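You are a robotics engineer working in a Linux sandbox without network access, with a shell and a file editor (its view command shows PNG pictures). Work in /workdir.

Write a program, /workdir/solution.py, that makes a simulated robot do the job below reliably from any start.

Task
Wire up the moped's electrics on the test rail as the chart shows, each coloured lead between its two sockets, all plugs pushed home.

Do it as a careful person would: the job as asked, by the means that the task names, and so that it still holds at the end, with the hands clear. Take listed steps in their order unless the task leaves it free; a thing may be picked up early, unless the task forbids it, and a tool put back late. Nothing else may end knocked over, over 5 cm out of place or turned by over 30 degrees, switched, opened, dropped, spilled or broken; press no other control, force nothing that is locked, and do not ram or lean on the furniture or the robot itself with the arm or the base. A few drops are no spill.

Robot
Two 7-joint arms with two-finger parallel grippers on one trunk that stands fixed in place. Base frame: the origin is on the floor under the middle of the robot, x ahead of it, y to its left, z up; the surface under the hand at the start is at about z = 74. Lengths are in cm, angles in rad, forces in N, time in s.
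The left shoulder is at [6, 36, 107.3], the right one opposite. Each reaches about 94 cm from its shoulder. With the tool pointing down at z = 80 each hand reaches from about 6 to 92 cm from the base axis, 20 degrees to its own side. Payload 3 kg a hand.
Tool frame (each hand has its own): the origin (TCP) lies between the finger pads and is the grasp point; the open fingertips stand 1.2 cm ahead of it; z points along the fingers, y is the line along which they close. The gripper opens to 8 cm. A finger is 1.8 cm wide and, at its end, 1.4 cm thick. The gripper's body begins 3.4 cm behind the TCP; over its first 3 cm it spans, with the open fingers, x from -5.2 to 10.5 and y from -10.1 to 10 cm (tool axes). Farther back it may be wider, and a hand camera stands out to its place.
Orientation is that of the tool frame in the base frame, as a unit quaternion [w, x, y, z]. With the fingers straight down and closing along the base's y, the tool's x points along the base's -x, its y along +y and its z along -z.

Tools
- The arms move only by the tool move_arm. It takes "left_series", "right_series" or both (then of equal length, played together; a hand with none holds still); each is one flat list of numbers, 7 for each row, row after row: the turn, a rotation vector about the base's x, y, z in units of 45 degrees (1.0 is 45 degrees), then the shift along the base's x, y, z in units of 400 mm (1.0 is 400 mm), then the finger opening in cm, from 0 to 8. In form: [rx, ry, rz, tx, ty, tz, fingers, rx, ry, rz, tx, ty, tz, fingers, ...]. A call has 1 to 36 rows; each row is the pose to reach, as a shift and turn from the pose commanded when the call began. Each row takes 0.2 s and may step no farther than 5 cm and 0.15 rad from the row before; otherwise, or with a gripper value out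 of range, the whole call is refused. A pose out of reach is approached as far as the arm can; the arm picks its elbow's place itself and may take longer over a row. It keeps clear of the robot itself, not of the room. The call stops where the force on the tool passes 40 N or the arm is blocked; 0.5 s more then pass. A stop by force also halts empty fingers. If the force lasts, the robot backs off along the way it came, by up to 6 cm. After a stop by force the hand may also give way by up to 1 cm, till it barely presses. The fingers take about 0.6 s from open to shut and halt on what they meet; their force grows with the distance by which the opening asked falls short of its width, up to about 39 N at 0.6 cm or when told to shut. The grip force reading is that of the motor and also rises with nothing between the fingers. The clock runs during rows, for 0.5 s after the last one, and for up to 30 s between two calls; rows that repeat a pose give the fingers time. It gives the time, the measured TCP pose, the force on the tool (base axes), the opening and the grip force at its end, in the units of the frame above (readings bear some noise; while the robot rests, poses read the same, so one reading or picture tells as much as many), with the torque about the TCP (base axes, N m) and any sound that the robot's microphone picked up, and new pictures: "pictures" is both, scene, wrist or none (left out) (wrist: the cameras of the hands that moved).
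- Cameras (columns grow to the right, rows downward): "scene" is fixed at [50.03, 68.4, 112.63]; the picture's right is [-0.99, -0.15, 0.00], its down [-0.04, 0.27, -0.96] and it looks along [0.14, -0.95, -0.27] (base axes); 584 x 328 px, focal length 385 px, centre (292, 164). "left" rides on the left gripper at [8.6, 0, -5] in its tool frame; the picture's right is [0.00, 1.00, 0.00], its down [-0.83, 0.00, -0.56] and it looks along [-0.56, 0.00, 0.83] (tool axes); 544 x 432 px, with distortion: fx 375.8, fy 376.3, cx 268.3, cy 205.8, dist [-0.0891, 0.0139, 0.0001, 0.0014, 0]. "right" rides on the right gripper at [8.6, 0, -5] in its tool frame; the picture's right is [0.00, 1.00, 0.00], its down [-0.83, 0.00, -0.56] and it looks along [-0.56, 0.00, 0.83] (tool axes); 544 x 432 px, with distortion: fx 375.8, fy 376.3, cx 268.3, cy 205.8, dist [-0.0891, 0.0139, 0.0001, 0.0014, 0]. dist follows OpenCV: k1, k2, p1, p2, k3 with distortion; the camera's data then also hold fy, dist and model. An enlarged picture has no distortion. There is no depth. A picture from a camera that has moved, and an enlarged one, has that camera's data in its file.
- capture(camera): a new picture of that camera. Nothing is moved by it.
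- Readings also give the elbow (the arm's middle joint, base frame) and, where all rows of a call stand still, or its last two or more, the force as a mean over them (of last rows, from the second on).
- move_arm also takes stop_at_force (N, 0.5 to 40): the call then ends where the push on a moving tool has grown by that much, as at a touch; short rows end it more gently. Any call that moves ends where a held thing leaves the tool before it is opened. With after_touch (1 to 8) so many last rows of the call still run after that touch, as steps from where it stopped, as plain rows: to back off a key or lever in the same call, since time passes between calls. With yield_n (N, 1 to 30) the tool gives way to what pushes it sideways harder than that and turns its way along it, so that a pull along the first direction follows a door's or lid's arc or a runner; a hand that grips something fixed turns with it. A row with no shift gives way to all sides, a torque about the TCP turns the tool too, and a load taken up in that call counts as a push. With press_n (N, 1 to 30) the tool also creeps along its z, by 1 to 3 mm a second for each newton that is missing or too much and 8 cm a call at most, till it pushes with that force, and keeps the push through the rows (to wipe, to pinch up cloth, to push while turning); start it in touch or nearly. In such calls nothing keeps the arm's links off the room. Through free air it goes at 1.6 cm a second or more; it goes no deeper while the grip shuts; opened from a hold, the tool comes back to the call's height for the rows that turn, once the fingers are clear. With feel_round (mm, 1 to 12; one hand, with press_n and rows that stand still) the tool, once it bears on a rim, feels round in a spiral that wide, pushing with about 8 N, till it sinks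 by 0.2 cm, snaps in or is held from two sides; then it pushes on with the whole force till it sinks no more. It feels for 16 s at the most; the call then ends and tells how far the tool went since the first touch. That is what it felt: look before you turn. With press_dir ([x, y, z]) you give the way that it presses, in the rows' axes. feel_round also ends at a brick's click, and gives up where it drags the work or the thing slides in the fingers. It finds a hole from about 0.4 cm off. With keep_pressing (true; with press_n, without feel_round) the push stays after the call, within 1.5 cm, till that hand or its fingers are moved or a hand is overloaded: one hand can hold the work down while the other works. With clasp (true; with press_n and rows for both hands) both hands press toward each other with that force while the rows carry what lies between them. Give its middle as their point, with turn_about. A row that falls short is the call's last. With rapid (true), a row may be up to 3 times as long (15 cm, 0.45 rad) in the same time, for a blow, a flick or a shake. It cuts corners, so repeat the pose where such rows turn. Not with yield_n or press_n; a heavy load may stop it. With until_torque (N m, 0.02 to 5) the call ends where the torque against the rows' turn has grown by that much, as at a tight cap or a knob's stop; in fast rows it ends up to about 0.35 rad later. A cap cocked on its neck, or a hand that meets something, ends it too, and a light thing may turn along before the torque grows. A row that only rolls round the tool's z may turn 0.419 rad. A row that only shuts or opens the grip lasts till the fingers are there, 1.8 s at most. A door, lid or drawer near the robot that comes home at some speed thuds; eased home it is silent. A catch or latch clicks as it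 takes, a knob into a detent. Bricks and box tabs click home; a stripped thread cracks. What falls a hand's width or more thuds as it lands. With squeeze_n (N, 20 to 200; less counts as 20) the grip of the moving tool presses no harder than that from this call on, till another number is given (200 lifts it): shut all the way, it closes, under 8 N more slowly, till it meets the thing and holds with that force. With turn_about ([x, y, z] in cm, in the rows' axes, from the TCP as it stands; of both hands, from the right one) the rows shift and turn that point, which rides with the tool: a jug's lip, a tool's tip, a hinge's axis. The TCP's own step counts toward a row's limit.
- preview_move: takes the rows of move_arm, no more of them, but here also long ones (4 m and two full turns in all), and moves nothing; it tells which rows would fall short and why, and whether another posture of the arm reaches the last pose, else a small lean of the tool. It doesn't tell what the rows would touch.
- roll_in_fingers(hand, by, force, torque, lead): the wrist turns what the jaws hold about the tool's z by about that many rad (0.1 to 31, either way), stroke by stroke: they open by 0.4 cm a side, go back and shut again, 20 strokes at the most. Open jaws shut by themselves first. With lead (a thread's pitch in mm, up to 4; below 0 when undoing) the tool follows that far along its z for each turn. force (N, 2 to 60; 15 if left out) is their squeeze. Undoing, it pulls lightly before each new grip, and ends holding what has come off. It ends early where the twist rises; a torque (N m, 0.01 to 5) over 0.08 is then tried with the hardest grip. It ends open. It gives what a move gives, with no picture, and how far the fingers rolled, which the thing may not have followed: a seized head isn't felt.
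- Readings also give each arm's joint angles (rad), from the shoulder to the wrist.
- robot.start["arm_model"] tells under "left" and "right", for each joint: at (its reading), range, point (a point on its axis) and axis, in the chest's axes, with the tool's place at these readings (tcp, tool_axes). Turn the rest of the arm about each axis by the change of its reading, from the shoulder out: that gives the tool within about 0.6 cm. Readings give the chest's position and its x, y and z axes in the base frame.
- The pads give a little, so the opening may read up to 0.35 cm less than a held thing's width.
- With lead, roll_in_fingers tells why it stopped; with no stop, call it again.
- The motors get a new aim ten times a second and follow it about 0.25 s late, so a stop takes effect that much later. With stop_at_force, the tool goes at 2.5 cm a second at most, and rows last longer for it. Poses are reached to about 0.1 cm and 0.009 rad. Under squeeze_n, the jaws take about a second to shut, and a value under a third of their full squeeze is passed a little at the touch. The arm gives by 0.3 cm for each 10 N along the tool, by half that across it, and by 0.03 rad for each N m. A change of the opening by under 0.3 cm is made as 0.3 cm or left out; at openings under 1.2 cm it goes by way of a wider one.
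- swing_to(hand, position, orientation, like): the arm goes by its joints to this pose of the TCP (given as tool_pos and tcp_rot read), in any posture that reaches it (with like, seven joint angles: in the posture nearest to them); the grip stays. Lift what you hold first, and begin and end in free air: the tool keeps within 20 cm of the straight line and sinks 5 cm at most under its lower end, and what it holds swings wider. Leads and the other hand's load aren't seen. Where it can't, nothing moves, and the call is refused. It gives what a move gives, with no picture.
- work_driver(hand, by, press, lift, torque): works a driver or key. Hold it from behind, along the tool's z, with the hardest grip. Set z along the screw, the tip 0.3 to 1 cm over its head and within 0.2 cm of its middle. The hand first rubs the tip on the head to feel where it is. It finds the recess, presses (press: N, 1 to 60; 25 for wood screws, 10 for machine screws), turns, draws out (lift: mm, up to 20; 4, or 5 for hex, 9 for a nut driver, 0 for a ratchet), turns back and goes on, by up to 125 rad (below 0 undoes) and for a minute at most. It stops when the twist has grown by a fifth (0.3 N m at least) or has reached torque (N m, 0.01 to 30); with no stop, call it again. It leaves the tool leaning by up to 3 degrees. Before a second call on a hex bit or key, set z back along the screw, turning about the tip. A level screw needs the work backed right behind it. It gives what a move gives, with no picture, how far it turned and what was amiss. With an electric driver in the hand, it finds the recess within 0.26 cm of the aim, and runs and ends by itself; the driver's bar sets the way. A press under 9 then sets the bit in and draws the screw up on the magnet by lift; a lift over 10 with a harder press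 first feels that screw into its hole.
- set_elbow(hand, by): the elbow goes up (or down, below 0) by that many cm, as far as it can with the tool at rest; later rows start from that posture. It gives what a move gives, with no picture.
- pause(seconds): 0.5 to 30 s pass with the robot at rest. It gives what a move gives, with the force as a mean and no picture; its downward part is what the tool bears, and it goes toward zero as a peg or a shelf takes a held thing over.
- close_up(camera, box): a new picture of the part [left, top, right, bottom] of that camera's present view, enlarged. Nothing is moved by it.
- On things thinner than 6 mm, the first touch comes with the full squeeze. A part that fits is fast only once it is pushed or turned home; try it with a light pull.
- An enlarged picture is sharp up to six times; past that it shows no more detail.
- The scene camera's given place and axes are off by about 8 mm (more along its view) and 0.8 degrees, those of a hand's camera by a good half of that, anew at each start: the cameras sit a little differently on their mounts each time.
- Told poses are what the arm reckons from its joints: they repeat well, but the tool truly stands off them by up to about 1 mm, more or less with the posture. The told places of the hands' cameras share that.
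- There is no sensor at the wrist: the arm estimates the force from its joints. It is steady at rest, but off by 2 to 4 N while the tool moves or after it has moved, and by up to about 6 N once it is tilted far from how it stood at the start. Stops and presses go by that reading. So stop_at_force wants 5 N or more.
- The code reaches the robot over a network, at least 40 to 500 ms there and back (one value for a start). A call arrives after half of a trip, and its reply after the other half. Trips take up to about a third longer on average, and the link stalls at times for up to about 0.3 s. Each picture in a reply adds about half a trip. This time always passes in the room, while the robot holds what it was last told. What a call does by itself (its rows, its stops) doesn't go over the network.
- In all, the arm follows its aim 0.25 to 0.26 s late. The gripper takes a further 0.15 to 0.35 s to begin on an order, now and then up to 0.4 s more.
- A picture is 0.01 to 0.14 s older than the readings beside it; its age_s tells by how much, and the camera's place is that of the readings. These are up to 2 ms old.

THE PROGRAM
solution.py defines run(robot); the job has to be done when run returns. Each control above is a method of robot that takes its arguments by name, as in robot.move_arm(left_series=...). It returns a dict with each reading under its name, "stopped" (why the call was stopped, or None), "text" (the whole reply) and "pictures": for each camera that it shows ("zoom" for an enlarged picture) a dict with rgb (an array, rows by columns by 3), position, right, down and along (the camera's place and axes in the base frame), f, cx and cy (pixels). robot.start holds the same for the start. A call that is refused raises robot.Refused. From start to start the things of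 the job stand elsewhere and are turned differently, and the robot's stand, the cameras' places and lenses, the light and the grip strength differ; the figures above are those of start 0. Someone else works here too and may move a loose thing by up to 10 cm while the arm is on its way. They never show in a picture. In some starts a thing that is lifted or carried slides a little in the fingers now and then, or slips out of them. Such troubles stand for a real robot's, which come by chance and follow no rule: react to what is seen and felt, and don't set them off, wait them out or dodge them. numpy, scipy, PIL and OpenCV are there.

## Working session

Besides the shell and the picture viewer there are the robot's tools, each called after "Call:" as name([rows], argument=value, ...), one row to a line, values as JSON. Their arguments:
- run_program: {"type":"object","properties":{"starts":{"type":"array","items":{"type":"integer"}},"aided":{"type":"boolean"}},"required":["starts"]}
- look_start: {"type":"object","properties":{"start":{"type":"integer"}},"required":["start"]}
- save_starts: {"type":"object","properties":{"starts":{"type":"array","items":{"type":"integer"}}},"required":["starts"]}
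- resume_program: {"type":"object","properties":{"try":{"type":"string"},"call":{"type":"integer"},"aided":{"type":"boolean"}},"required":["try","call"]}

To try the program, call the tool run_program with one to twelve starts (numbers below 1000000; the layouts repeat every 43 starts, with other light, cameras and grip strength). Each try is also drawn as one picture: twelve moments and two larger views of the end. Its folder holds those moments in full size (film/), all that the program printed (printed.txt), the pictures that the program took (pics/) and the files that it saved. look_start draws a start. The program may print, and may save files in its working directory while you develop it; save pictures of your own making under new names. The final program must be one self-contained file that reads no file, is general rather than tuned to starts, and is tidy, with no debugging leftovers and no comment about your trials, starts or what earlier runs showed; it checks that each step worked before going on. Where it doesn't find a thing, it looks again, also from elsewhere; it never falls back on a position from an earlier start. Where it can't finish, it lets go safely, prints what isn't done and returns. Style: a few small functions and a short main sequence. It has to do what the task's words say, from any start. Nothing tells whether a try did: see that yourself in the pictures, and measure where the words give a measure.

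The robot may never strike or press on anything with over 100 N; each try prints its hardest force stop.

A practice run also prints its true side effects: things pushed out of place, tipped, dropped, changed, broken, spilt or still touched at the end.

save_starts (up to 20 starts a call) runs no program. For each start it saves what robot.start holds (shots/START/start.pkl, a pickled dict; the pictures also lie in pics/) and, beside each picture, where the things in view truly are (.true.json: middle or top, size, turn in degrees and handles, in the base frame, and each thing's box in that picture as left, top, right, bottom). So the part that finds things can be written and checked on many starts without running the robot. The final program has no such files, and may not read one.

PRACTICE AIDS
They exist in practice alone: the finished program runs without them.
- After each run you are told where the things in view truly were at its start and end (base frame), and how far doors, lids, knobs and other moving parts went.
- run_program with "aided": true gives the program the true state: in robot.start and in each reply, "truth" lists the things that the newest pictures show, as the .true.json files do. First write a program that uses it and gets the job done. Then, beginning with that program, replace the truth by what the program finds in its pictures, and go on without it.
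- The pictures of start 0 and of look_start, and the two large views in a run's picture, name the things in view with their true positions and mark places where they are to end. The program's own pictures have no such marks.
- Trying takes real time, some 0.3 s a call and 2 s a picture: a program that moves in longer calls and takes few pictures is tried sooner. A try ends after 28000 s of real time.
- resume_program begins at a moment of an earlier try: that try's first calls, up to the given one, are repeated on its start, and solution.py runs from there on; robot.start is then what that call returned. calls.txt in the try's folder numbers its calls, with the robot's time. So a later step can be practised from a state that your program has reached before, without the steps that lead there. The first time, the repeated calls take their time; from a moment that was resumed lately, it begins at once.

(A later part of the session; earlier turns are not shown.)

```bash
cd /workdir && md5sum solution.py old/final_candidate_3.py && wc -l solution.py && ls
```

```text
9794ed55ab68ecf8b0f2bdc9e4977f82  solution.py
9794ed55ab68ecf8b0f2bdc9e4977f82  old/final_candidate_3.py
1038 solution.py
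bp.py
build.sh
bv.py
dev_drop.py
dev_log.py
dev_tail.py
ed.py
endsheet.py
fh.py
frompics.py
geo.py
jt.py
lg.py
lib_explore.py
lo.py
mkexp.py
mkres.py
mont.py
old
oldprog.py
ov.py
pics
prog.py
runs
shots
show.py
sm.py
solution.py
sp.py
src
start0
t1.py
t10.py
t11.py
t12.py
t13.py
t14.py
t15.py
t16.py
t17.py
t18.py
t19.py
t2.py
t20.py
t21.py
t3.py
t30.py
t31.py
t32.py
t33.py
t34.py
t35.py
t4.py
t5.py
t6.py
t7.py
t8.py
t9.py
tmp
truth.py
v1.py
```

Call:
run_program(starts=[2000,2001,2002,2003,2004,2005,2006,2007,2008,2009,2010,2011])

```text
start 2000: the program ran to its end; ended at 826 s after 490 calls; force stops 0; side effects: none; picture: runs/034_start2000/film.png
truly, at the start (base frame, cm): blue lead middle [47.0, 7.6, 74.3]; blue plug middle [57.7, 10.3, 74.6], turned -88.0 degrees; blue plug middle [57.9, 5.5, 74.7], turned -88.0 degrees; yellow lead middle [59.0, -17.4, 74.3]; yellow plug middle [69.4, -13.8, 74.6], turned -83.0 degrees; yellow plug middle [69.9, -18.5, 74.6], turned -83.0 degrees; green lead middle [56.5, 4.6, 74.3]; green plug middle [65.8, 6.9, 74.6], turned -80.0 degrees; green plug middle [66.6, 2.2, 74.6], turned -80.0 degrees; white lead middle [48.5, -22.3, 74.3]; white plug middle [59.6, -21.8, 74.7], turned -101.0 degrees; white plug middle [58.7, -26.6, 74.6], turned -100.0 degrees; red lead middle [57.8, -8.7, 74.3]; red plug middle [68.1, -4.6, 74.6], turned -81.0 degrees; red plug middle [68.8, -9.4, 74.6], turned -81.0 degrees; new bush middle [60.5, 43.0, 75.2], turned -90.0 degrees
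truly, at the end (base frame, cm): blue lead middle [63.0, 16.3, 76.0]; blue plug middle [73.4, 18.4, 78.0], turned -90.0 degrees; blue plug middle [73.4, 13.2, 78.0], turned -90.0 degrees; yellow lead middle [63.1, 2.9, 76.1]; yellow plug middle [73.4, 8.0, 78.0], turned -90.0 degrees; yellow plug middle [73.4, -2.4, 78.0], turned -90.0 degrees; green lead middle [64.0, -1.0, 75.9]; green plug middle [73.4, 2.8, 78.0], turned -90.0 degrees; green plug middle [73.4, -7.6, 78.0], turned -90.0 degrees; white lead middle [63.1, -17.7, 76.0]; white plug middle [73.4, -12.8, 78.0], turned -90.0 degrees; white plug middle [73.4, -23.2, 78.0], turned -90.0 degrees; red lead middle [63.1, -24.0, 76.0]; red plug middle [73.4, -18.0, 78.0], turned -90.0 degrees; red plug middle [73.4, -28.4, 78.0], turned -90.0 degrees; new bush middle [54.5, 43.0, 75.2], turned -90.0 degrees
Setback: the left hand did not get to its place (it fell short)
All ten plugs are home.

start 2001: the program ran to its end; ended at 1045 s after 751 calls; force stops 0; side effects: none; picture: runs/034_start2001/film.png
truly, at the start (base frame, cm): blue lead middle [58.9, 7.1, 74.3]; blue plug middle [68.6, 12.5, 74.6], turned -74.0 degrees; blue plug middle [69.9, 7.9, 74.6], turned -74.0 degrees; yellow lead middle [64.7, -23.2, 74.4]; yellow plug middle [75.7, -19.1, 74.7], turned -78.0 degrees; yellow plug middle [74.9, -23.5, 74.7], turned -79.0 degrees; green lead middle [59.9, -0.2, 74.3]; green plug middle [70.2, 3.9, 74.6], turned -81.0 degrees; green plug middle [70.9, -0.8, 74.6], turned -81.0 degrees; white lead middle [64.6, -30.0, 74.4]; white plug middle [75.6, -30.3, 74.6], turned -103.0 degrees; white plug middle [74.6, -35.0, 74.6], turned -105.0 degrees; red lead middle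 [65.2, -15.4, 74.3]; red plug middle [74.5, -9.4, 74.6], turned -70.0 degrees; red plug middle [76.1, -13.9, 74.6], turned -70.0 degrees; new bush middle [59.5, 38.0, 75.2], turned -90.0 degrees
truly, at the end (base frame, cm): blue lead middle [68.0, 11.7, 76.1]; blue plug middle [78.4, 13.4, 78.0], turned -90.0 degrees; blue plug middle [78.4, 8.2, 78.0], turned -90.0 degrees; yellow lead middle [68.1, -1.6, 76.1]; yellow plug middle [78.4, 3.0, 78.0], turned -90.0 degrees; yellow plug middle [78.4, -7.4, 78.0], turned -90.0 degrees; green lead middle [68.0, -7.5, 76.0]; green plug middle [78.4, -2.2, 78.0], turned -90.0 degrees; green plug middle [78.5, -12.6, 78.0], turned -90.0 degrees; white lead middle [68.1, -22.4, 76.0]; white plug middle [78.5, -17.8, 78.0], turned -90.0 degrees; white plug middle [78.5, -28.2, 78.0], turned -90.0 degrees; red lead middle [68.1, -29.0, 76.1]; red plug middle [78.5, -23.0, 78.0], turned -90.0 degrees; red plug middle [78.5, -33.4, 78.0], turned -90.0 degrees; new bush middle [59.5, 44.0, 75.2], turned -90.0 degrees
Setback: the left camera did not get to FEED
Setback: the left camera did not get to FEED
Setback: the left camera did not get to FEED
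Setback: the left camera did not get to FEED
Setback: the left camera did not get to FEED
Setback: the left camera did not get to FEED
Setback: the left camera did not get to FEED
Setback: the left camera did not get to FEED
Setback: the left camera did not get to FEED
All ten plugs are home.

start 2002: the program ran to its end; ended at 860 s after 453 calls; force stops 1, the hardest at 40 N; side effects: none; picture: runs/034_start2002/film.png
truly, at the start (base frame, cm): blue lead middle [56.3, 9.0, 74.3]; blue plug middle [66.5, 13.2, 74.6], turned -80.0 degrees; blue plug middle [67.3, 8.4, 74.6], turned -80.0 degrees; yellow lead middle [57.2, -21.3, 74.3]; yellow plug middle [67.5, -17.2, 74.6], turned -81.0 degrees; yellow plug middle [68.2, -21.9, 74.6], turned -81.0 degrees; green lead middle [60.2, 0.5, 74.3]; green plug middle [71.0, 3.2, 74.6], turned -89.0 degrees; green plug middle [71.1, -1.6, 74.6], turned -89.0 degrees; white lead middle [61.6, -36.6, 74.3]; white plug middle [71.7, -32.0, 74.6], turned -78.0 degrees; white plug middle [72.6, -36.7, 74.6], turned -78.0 degrees; red lead middle [62.7, -14.4, 74.3]; red plug middle [72.9, -10.9, 74.6], turned -79.0 degrees; red plug middle [73.8, -15.7, 74.6], turned -79.0 degrees
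truly, at the end (base frame, cm): blue lead middle [68.0, 11.7, 76.1]; blue plug middle [78.4, 13.4, 78.0], turned -90.0 degrees; blue plug middle [78.4, 8.2, 78.0], turned -90.0 degrees; yellow lead middle [68.1, -2.8, 76.0]; yellow plug middle [78.4, 3.0, 78.0], turned -90.0 degrees; yellow plug middle [78.4, -7.4, 78.0], turned -90.0 degrees; green lead middle [68.0, -7.5, 76.1]; green plug middle [78.4, -2.2, 78.0], turned -90.0 degrees; green plug middle [78.5, -12.6, 78.0], turned -90.0 degrees; white lead middle [68.0, -22.9, 76.0]; white plug middle [78.5, -17.8, 78.0], turned -90.0 degrees; white plug middle [78.5, -28.2, 78.0], turned -90.0 degrees; red lead middle [68.1, -28.4, 76.1]; red plug middle [78.5, -23.0, 78.0], turned -90.0 degrees; red plug middle [78.4, -33.4, 78.0], turned -90.0 degrees; new bush middle [59.5, 44.0, 75.2], turned -90.0 degrees
All ten plugs are home.

start 2003: the program ran to its end; ended at 782 s after 488 calls; force stops 0; side effects: none; picture: runs/034_start2003/film.png
truly, at the start (base frame, cm): blue lead middle [59.2, 13.9, 74.3]; blue plug middle [70.2, 13.3, 74.6], turned -105.0 degrees; blue plug middle [69.0, 8.7, 74.6], turned -105.0 degrees; yellow lead middle [52.1, -13.4, 74.4]; yellow plug middle [63.0, -10.7, 74.6], turned -89.0 degrees; yellow plug middle [62.8, -15.6, 74.7], turned -87.0 degrees; green lead middle [50.8, -0.7, 74.3]; green plug middle [61.8, 0.5, 74.6], turned -97.0 degrees; green plug middle [61.2, -4.2, 74.6], turned -96.0 degrees; white lead middle [46.2, -23.1, 74.3]; white plug middle [57.0, -20.6, 74.6], turned -89.0 degrees; white plug middle [57.0, -25.4, 74.6], turned -89.0 degrees; red lead middle [61.3, -15.4, 74.3]; red plug middle [71.9, -12.4, 74.6],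 turned -87.0 degrees; red plug middle [72.2, -17.2, 74.6], turned -87.0 degrees; new bush middle [54.5, 38.0, 75.2], turned -90.0 degrees
truly, at the end (base frame, cm): blue lead middle [62.9, 10.6, 76.1]; blue plug middle [73.4, 13.4, 78.0], turned -90.0 degrees; blue plug middle [73.4, 8.2, 78.0], turned -90.0 degrees; yellow lead middle [63.1, -1.5, 76.0]; yellow plug middle [73.4, 3.0, 78.0], turned -90.0 degrees; yellow plug middle [73.4, -7.4, 78.0], turned -90.0 degrees; green lead middle [63.1, -6.8, 76.0]; green plug middle [73.4, -2.2, 78.0], turned -90.0 degrees; green plug middle [73.5, -12.6, 78.0], turned -90.0 degrees; white lead middle [63.0, -23.2, 76.0]; white plug middle [73.5, -17.8, 78.0], turned -90.0 degrees; white plug middle [73.4, -28.2, 78.0], turned -90.0 degrees; red lead middle [63.1, -29.0, 76.1]; red plug middle [73.4, -23.0, 78.0], turned -90.0 degrees; red plug middle [73.4, -33.4, 78.0], turned -90.0 degrees; new bush middle [54.5, 44.0, 75.2], turned -90.0 degrees
All ten plugs are home.

start 2004: the program ran to its end; ended at 840 s after 504 calls; force stops 0; side effects: none; picture: runs/034_start2004/film.png
truly, at the start (base frame, cm): blue lead middle [61.2, 20.9, 74.3]; blue plug middle [70.7, 26.5, 74.6], turned -71.0 degrees; blue plug middle [72.2, 22.0, 74.6], turned -71.0 degrees; yellow lead middle [54.6, -5.7, 74.3]; yellow plug middle [65.3, -3.2, 74.6], turned -89.0 degrees; yellow plug middle [65.4, -8.0, 74.6], turned -89.0 degrees; green lead middle [52.3, 14.1, 74.3]; green plug middle [63.4, 15.5, 74.6], turned -93.0 degrees; green plug middle [62.8, 10.8, 74.6], turned -95.0 degrees; white lead middle [59.6, -19.7, 74.3]; white plug middle [69.7, -15.3, 74.6], turned -79.0 degrees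; white plug middle [70.7, -20.0, 74.6], turned -79.0 degrees; red lead middle [59.3, 11.0, 74.4]; red plug middle [69.7, 14.6, 74.6], turned -83.0 degrees; red plug middle [70.3, 9.9, 74.6], turned -83.0 degrees; new bush middle [54.5, 53.0, 75.2], turned -90.0 degrees
truly, at the end (base frame, cm): blue lead middle [63.0, 26.8, 76.1]; blue plug middle [73.4, 28.4, 78.0], turned -90.0 degrees; blue plug middle [73.4, 23.2, 78.0], turned -90.0 degrees; yellow lead middle [63.0, 13.0, 76.2]; yellow plug middle [73.4, 18.0, 78.0], turned -90.0 degrees; yellow plug middle [73.4, 7.6, 78.0], turned -90.0 degrees; green lead middle [63.2, 8.6, 76.1]; green plug middle [73.4, 12.8, 78.0], turned -90.0 degrees; green plug middle [73.4, 2.4, 78.0], turned -90.0 degrees; white lead middle [63.0, -7.9, 76.0]; white plug middle [73.4, -2.8, 78.0], turned -90.0 degrees; white plug middle [73.4, -13.2, 78.0], turned -90.0 degrees; red lead middle [63.1, -13.8, 76.1]; red plug middle [73.4, -8.0, 78.0], turned -90.0 degrees; red plug middle [73.5, -18.4, 78.0], turned -90.0 degrees; new bush middle [54.5, 53.0, 75.2], turned -90.0 degrees
All ten plugs are home.

start 2005: the program ran to its end; ended at 595 s after 407 calls; force stops 0; side effects: none; picture: runs/034_start2005/film.png
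truly, at the start (base frame, cm): blue lead middle [58.5, 15.0, 74.3]; blue plug middle [68.5, 19.6, 74.6], turned -81.0 degrees; blue plug middle [69.6, 14.9, 74.6], turned -78.0 degrees; yellow lead middle [57.7, -13.4, 74.3]; yellow plug middle [68.7, -11.2, 74.6], turned -96.0 degrees; yellow plug middle [68.2, -16.0, 74.6], turned -96.0 degrees; green lead middle [56.6, 13.7, 74.5]; green plug middle [66.9, 10.1, 74.7], turned -121.0 degrees; green plug middle [64.7, 6.0, 74.6], turned -123.0 degrees; white lead middle [50.9, -17.4, 74.3]; white plug middle [61.7, -15.0, 74.6], turned -90.0 degrees; white plug middle [61.7, -19.8, 74.6], turned -90.0 degrees; red lead middle [57.7, -2.8, 74.3]; red plug middle [68.7, -1.6, 74.6], turned -97.0 degrees; red plug middle [68.2, -6.4, 74.6], turned -97.0 degrees; wiring chart middle [91.3, -1.8, 95.8], turned -98.0 degrees
truly, at the end (base frame, cm): blue lead middle [62.9, 15.6, 76.2]; blue plug middle [73.4, 18.4, 78.0], turned -90.0 degrees; blue plug middle [73.4, 13.2, 78.0], turned -90.0 degrees; yellow lead middle [63.1, 2.4, 76.1]; yellow plug middle [73.4, 8.0, 78.0], turned -90.0 degrees; yellow plug middle [73.4, -2.4, 78.0], turned -90.0 degrees; green lead middle [63.0, -2.4, 76.1]; green plug middle [73.4, 2.8, 78.0], turned -90.0 degrees; green plug middle [73.4, -7.6, 78.0], turned -90.0 degrees; white lead middle [63.0, -18.2, 76.0]; white plug middle [73.5, -12.8, 78.0], turned -90.0 degrees; white plug middle [73.5, -23.2, 78.0], turned -90.0 degrees; red lead middle [63.1, -23.6, 76.1]; red plug middle [73.5, -18.0, 78.0], turned -90.0 degrees; red plug middle [73.5, -28.4, 78.0], turned -90.0 degrees; new bush middle [54.5, 43.0, 75.2], turned -90.0 degrees
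All ten plugs are home.

start 2006: the program ran to its end; ended at 810 s after 444 calls; force stops 1, the hardest at 40 N; side effects: none; picture: runs/034_start2006/film.png
truly, at the start (base frame, cm): blue lead middle [58.5, 30.5, 74.3]; blue plug middle [69.3, 28.0, 74.6], turned -116.0 degrees; blue plug middle [67.2, 23.7, 74.6], turned -116.0 degrees; yellow lead middle [60.1, -8.6, 74.3]; yellow plug middle [71.7, -6.5, 74.6], turned -87.0 degrees; yellow plug middle [69.8, -11.8, 74.6], turned -91.0 degrees; green lead middle [55.8, 13.5, 74.3]; green plug middle [66.8, 14.4, 74.6], turned -98.0 degrees; green plug middle [66.2, 9.7, 74.6], turned -98.0 degrees; white lead middle [60.6, -16.0, 74.3]; white plug middle [71.1, -15.5, 74.6], turned -99.0 degrees; white plug middle [71.4, -19.9, 74.6], turned -100.0 degrees; red lead middle [54.4, 3.3, 74.3]; red plug middle [65.4, 4.6, 74.6], turned -96.0 degrees; red plug middle [64.9, -0.2, 74.6], turned -96.0 degrees; wiring chart middle [93.2, 9.2, 95.8], turned -85.0 degrees
truly, at the end (base frame, cm): blue lead middle [62.9, 20.6, 76.2]; blue plug middle [73.4, 23.4, 78.0], turned -90.0 degrees; blue plug middle [73.4, 18.2, 78.0], turned -90.0 degrees; yellow lead middle [63.1, 8.6, 76.1]; yellow plug middle [73.4, 13.0, 78.0], turned -90.0 degrees; yellow plug middle [73.4, 2.6, 78.0], turned -90.0 degrees; green lead middle [63.0, 2.5, 76.0]; green plug middle [73.4, 7.8, 78.0], turned -90.0 degrees; green plug middle [73.4, -2.6, 78.0], turned -90.0 degrees; white lead middle [63.0, -12.8, 76.0]; white plug middle [73.5, -7.8, 78.0], turned -90.0 degrees; white plug middle [73.5, -18.2, 78.0], turned -90.0 degrees; red lead middle [63.1, -18.7, 76.1]; red plug middle [73.5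, -13.0, 78.0], turned -90.0 degrees; red plug middle [73.5, -23.4, 78.0], turned -90.0 degrees; new bush middle [54.5, 48.0, 75.2], turned -90.0 degrees
All ten plugs are home.

start 2007: the program ran to its end; ended at 747 s after 456 calls; force stops 0; side effects: none; picture: runs/034_start2007/film.png
truly, at the start (base frame, cm): blue lead middle [55.1, 20.6, 74.3]; blue plug middle [65.9, 18.4, 74.6], turned -114.0 degrees; blue plug middle [64.0, 14.0, 74.6], turned -114.0 degrees; yellow lead middle [56.4, -11.9, 74.3]; yellow plug middle [67.3, -13.3, 74.6], turned -110.0 degrees; yellow plug middle [65.6, -17.8, 74.6], turned -110.0 degrees; green lead middle [61.3, 0.3, 74.3]; green plug middle [70.4, 6.6, 74.6], turned -68.0 degrees; green plug middle [72.2, 2.1, 74.6], turned -68.0 degrees; white lead middle [61.4, -35.3, 74.3]; white plug middle [70.3, -28.7, 74.6], turned -66.0 degrees; white plug middle [72.2, -33.1, 74.6], turned -66.0 degrees; red lead middle [54.4, -6.8, 74.4]; red plug middle [65.1, -4.0, 74.6], turned -85.0 degrees; red plug middle [65.3, -8.4, 74.6], turned -92.0 degrees; wiring chart middle [91.1, -14.0, 95.8], turned -88.0 degrees
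truly, at the end (base frame, cm): blue lead middle [62.9, 15.5, 76.1]; blue plug middle [73.4, 18.4, 78.0], turned -90.0 degrees; blue plug middle [73.4, 13.2, 78.0], turned -90.0 degrees; yellow lead middle [63.1, 3.6, 76.1]; yellow plug middle [73.4, 8.0, 78.0], turned -90.0 degrees; yellow plug middle [73.5, -2.4, 78.0], turned -90.0 degrees; green lead middle [63.0, -2.2, 75.9]; green plug middle [73.4, 2.8, 78.0], turned -90.0 degrees; green plug middle [73.4, -7.6, 78.0], turned -90.0 degrees; white lead middle [63.0, -17.9, 76.0]; white plug middle [73.5, -12.8, 78.0], turned -90.0 degrees; white plug middle [73.5, -23.2, 78.0], turned -90.0 degrees; red lead middle [63.1, -23.9, 76.1]; red plug middle [73.5, -18.0, 78.0], turned -90.0 degrees; red plug middle [73.4, -28.4, 78.0], turned -90.0 degrees; new bush middle [54.5, 43.0, 75.2], turned -90.0 degrees
All ten plugs are home.

start 2008: the program ran to its end; ended at 889 s after 459 calls; force stops 0; side effects: none; picture: runs/034_start2008/film.png
truly, at the start (base frame, cm): blue lead middle [60.7, 24.2, 74.3]; blue plug middle [71.0, 28.2, 74.6], turned -81.0 degrees; blue plug middle [71.8, 23.5, 74.6], turned -81.0 degrees; yellow lead middle [60.8, -5.0, 74.3]; yellow plug middle [71.6, -7.1, 74.6], turned -113.0 degrees; yellow plug middle [69.7, -11.5, 74.6], turned -113.0 degrees; green lead middle [51.7, 5.2, 74.3]; green plug middle [62.1, 9.1, 74.6], turned -82.0 degrees; green plug middle [62.7, 4.4, 74.6], turned -82.0 degrees; white lead middle [49.3, -13.5, 74.3]; white plug middle [60.1, -11.3, 74.6], turned -91.0 degrees; white plug middle [60.0, -16.1, 74.6], turned -91.0 degrees; red lead middle [61.4, 2.8, 74.4]; red plug middle [72.0, 5.6, 74.6], turned -126.0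 degrees; red plug middle [69.2, 1.7, 74.6], turned -126.0 degrees; new bush middle [54.5, 48.0, 75.2], turned -90.0 degrees
truly, at the end (base frame, cm): blue lead middle [63.0, 21.6, 76.0]; blue plug middle [73.4, 23.4, 78.0], turned -90.0 degrees; blue plug middle [73.4, 18.2, 78.0], turned -90.0 degrees; yellow lead middle [63.1, 8.6, 76.1]; yellow plug middle [73.4, 13.0, 78.0], turned -90.0 degrees; yellow plug middle [73.4, 2.6, 78.0], turned -90.0 degrees; green lead middle [63.0, 2.4, 76.0]; green plug middle [73.4, 7.8, 78.0], turned -90.0 degrees; green plug middle [73.4, -2.6, 78.0], turned -90.0 degrees; white lead middle [63.0, -13.0, 76.0]; white plug middle [73.4, -7.8, 78.0], turned -90.0 degrees; white plug middle [73.4, -18.2, 78.0], turned -90.0 degrees; red lead middle [63.9, -20.7, 76.1]; red plug middle [73.4, -13.0, 78.0], turned -90.0 degrees; red plug middle [73.4, -23.4, 78.0], turned -90.0 degrees; new bush middle [54.5, 48.0, 75.2], turned -90.0 degrees
All ten plugs are home.

start 2009: the program ran to its end; ended at 671 s after 431 calls; force stops 0; side effects: none; picture: runs/034_start2009/film.png
truly, at the start (base frame, cm): blue lead middle [62.7, 19.5, 74.3]; blue plug middle [71.4, 26.3, 74.6], turned -64.0 degrees; blue plug middle [73.5, 22.0, 74.6], turned -64.0 degrees; yellow lead middle [63.8, -13.1, 74.3]; yellow plug middle [74.6, -10.8, 74.6], turned -91.0 degrees; yellow plug middle [74.5, -15.6, 74.6], turned -90.0 degrees; green lead middle [65.4, 8.6, 74.3]; green plug middle [74.2, 15.2, 74.6], turned -66.0 degrees; green plug middle [76.2, 10.8, 74.6], turned -66.0 degrees; white lead middle [57.5, -27.4, 74.3]; white plug middle [65.9, -20.2, 74.6], turned -62.0 degrees; white plug middle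 [68.1, -24.4, 74.6], turned -62.0 degrees; red lead middle [61.2, -4.3, 74.3]; red plug middle [70.1, 2.2, 74.6], turned -66.0 degrees; red plug middle [72.0, -2.2, 74.6], turned -66.0 degrees; new bush middle [59.5, 48.0, 75.2], turned -90.0 degrees
truly, at the end (base frame, cm): blue lead middle [67.9, 20.5, 76.1]; blue plug middle [78.4, 23.4, 78.0], turned -90.0 degrees; blue plug middle [78.4, 18.2, 78.0], turned -90.0 degrees; yellow lead middle [68.0, 8.0, 76.1]; yellow plug middle [78.4, 13.0, 78.0], turned -90.0 degrees; yellow plug middle [78.4, 2.6, 78.0], turned -90.0 degrees; green lead middle [68.1, 2.1, 76.0]; green plug middle [78.4, 7.8, 78.0], turned -90.0 degrees; green plug middle [78.4, -2.6, 78.0], turned -90.0 degrees; white lead middle [68.0, -12.9, 76.0]; white plug middle [78.4, -7.8, 78.0], turned -90.0 degrees; white plug middle [78.4, -18.2, 78.0], turned -90.0 degrees; red lead middle [68.1, -18.9, 76.1]; red plug middle [78.4, -13.0, 78.0], turned -90.0 degrees; red plug middle [78.4, -23.4, 78.0], turned -90.0 degrees; new bush middle [59.5, 48.0, 75.2], turned -90.0 degrees
All ten plugs are home.

start 2010: the program ran to its end; ended at 601 s after 405 calls; force stops 0; side effects: none; picture: runs/034_start2010/film.png
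truly, at the start (base frame, cm): blue lead middle [54.2, 31.9, 74.3]; blue plug middle [65.3, 31.4, 74.6], turned -105.0 degrees; blue plug middle [64.0, 26.8, 74.6], turned -105.0 degrees; yellow lead middle [61.1, -1.4, 74.3]; yellow plug middle [71.9, -3.7, 74.6], turned -114.0 degrees; yellow plug middle [70.0, -8.0, 74.6], turned -114.0 degrees; green lead middle [52.8, 18.8, 74.3]; green plug middle [63.3, 15.4, 74.6], turned -121.0 degrees; green plug middle [60.8, 11.2, 74.6], turned -121.0 degrees; white lead middle [52.6, -20.9, 74.3]; white plug middle [62.4, -15.8, 74.6], turned -75.0 degrees; white plug middle [63.7, -20.4, 74.6], turned -75.0 degrees; red lead middle [59.7, 9.6, 74.5]; red plug middle [70.2, 12.6, 74.6], turned -86.0 degrees; red plug middle [70.5, 7.8, 74.6], turned -86.0 degrees; new bush middle [54.5, 53.0, 75.2], turned -90.0 degrees
truly, at the end (base frame, cm): blue lead middle [62.9, 25.5, 76.1]; blue plug middle [73.4, 28.4, 78.0], turned -90.0 degrees; blue plug middle [73.4, 23.2, 78.0], turned -90.0 degrees; yellow lead middle [63.1, 13.7, 76.1]; yellow plug middle [73.4, 18.0, 78.0], turned -90.0 degrees; yellow plug middle [73.4, 7.6, 78.0], turned -90.0 degrees; green lead middle [63.0, 7.5, 76.0]; green plug middle [73.4, 12.8, 78.0], turned -90.0 degrees; green plug middle [73.4, 2.4, 78.0], turned -90.0 degrees; white lead middle [63.0, -7.8, 76.1]; white plug middle [73.4, -2.8, 78.0], turned -90.0 degrees; white plug middle [73.4, -13.2, 78.0], turned -90.0 degrees; red lead middle [63.1, -13.0, 76.2]; red plug middle [73.4, -8.0, 78.0], turned -90.0 degrees; red plug middle [73.5, -18.4, 78.0], turned -90.0 degrees; new bush middle [54.5, 53.0, 75.2], turned -90.0 degrees
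All ten plugs are home.

start 2011: the program ran to its end; ended at 1589 s after 890 calls; force stops 0; side effects: none; picture: runs/034_start2011/film.png
truly, at the start (base frame, cm): blue lead middle [63.9, 14.0, 74.4]; blue plug middle [74.1, 18.3, 74.6], turned -79.0 degrees; blue plug middle [74.9, 13.6, 74.6], turned -80.0 degrees; yellow lead middle [66.4, -11.5, 74.3]; yellow plug middle [76.9, -15.0, 74.6], turned -121.0 degrees; yellow plug middle [74.4, -19.1, 74.6], turned -121.0 degrees; green lead middle [59.0, 10.0, 74.3]; green plug middle [69.9, 8.4, 74.7], turned -110.0 degrees; green plug middle [68.2, 3.9, 74.6], turned -111.0 degrees; white lead middle [65.3, -23.9, 74.3]; white plug middle [76.2, -25.6, 74.6], turned -112.0 degrees; white plug middle [74.4, -30.1, 74.6], turned -112.0 degrees; red lead middle [64.6, 1.2, 74.3]; red plug middle [75.9, 1.9, 74.6], turned -105.0 degrees; red plug middle [74.6, -2.7, 74.6], turned -105.0 degrees
truly, at the end (base frame, cm): blue lead middle [68.3, 16.7, 76.6]; blue plug middle [78.4, 13.2, 78.0], turned 90.0 degrees; blue plug middle [78.4, 18.4, 78.0], turned -90.0 degrees; yellow lead middle [68.1, 2.5, 76.0]; yellow plug middle [78.4, 8.0, 78.0], turned -90.0 degrees; yellow plug middle [78.4, -2.4, 78.0], turned -90.0 degrees; green lead middle [68.3, -2.9, 76.8]; green plug middle [78.4, 2.8, 78.0], turned -90.0 degrees; green plug middle [78.4, -7.6, 78.0], turned -90.0 degrees; white lead middle [68.1, -17.5, 76.0]; white plug middle [78.4, -12.8, 78.0], turned -90.0 degrees; white plug middle [78.4, -23.2, 78.0], turned -90.0 degrees; red lead middle [68.1, -24.0, 76.0]; red plug middle [78.4, -18.0, 78.0], turned -90.0 degrees; red plug middle [78.4, -28.4, 78.0],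 turned -90.0 degrees
Setback: the fingers shut to 0.00 cm, which is not what they came for
Setback: the green lead is not where it was
Setback: the fingers came down on something
Setback: the fingers came down on something
Setback: the blue plug is not where it was
Setback: the blue plug is not where it was
Setback: the fingers came down on something
Setback: the fingers came down on something
All ten plugs are home.
```

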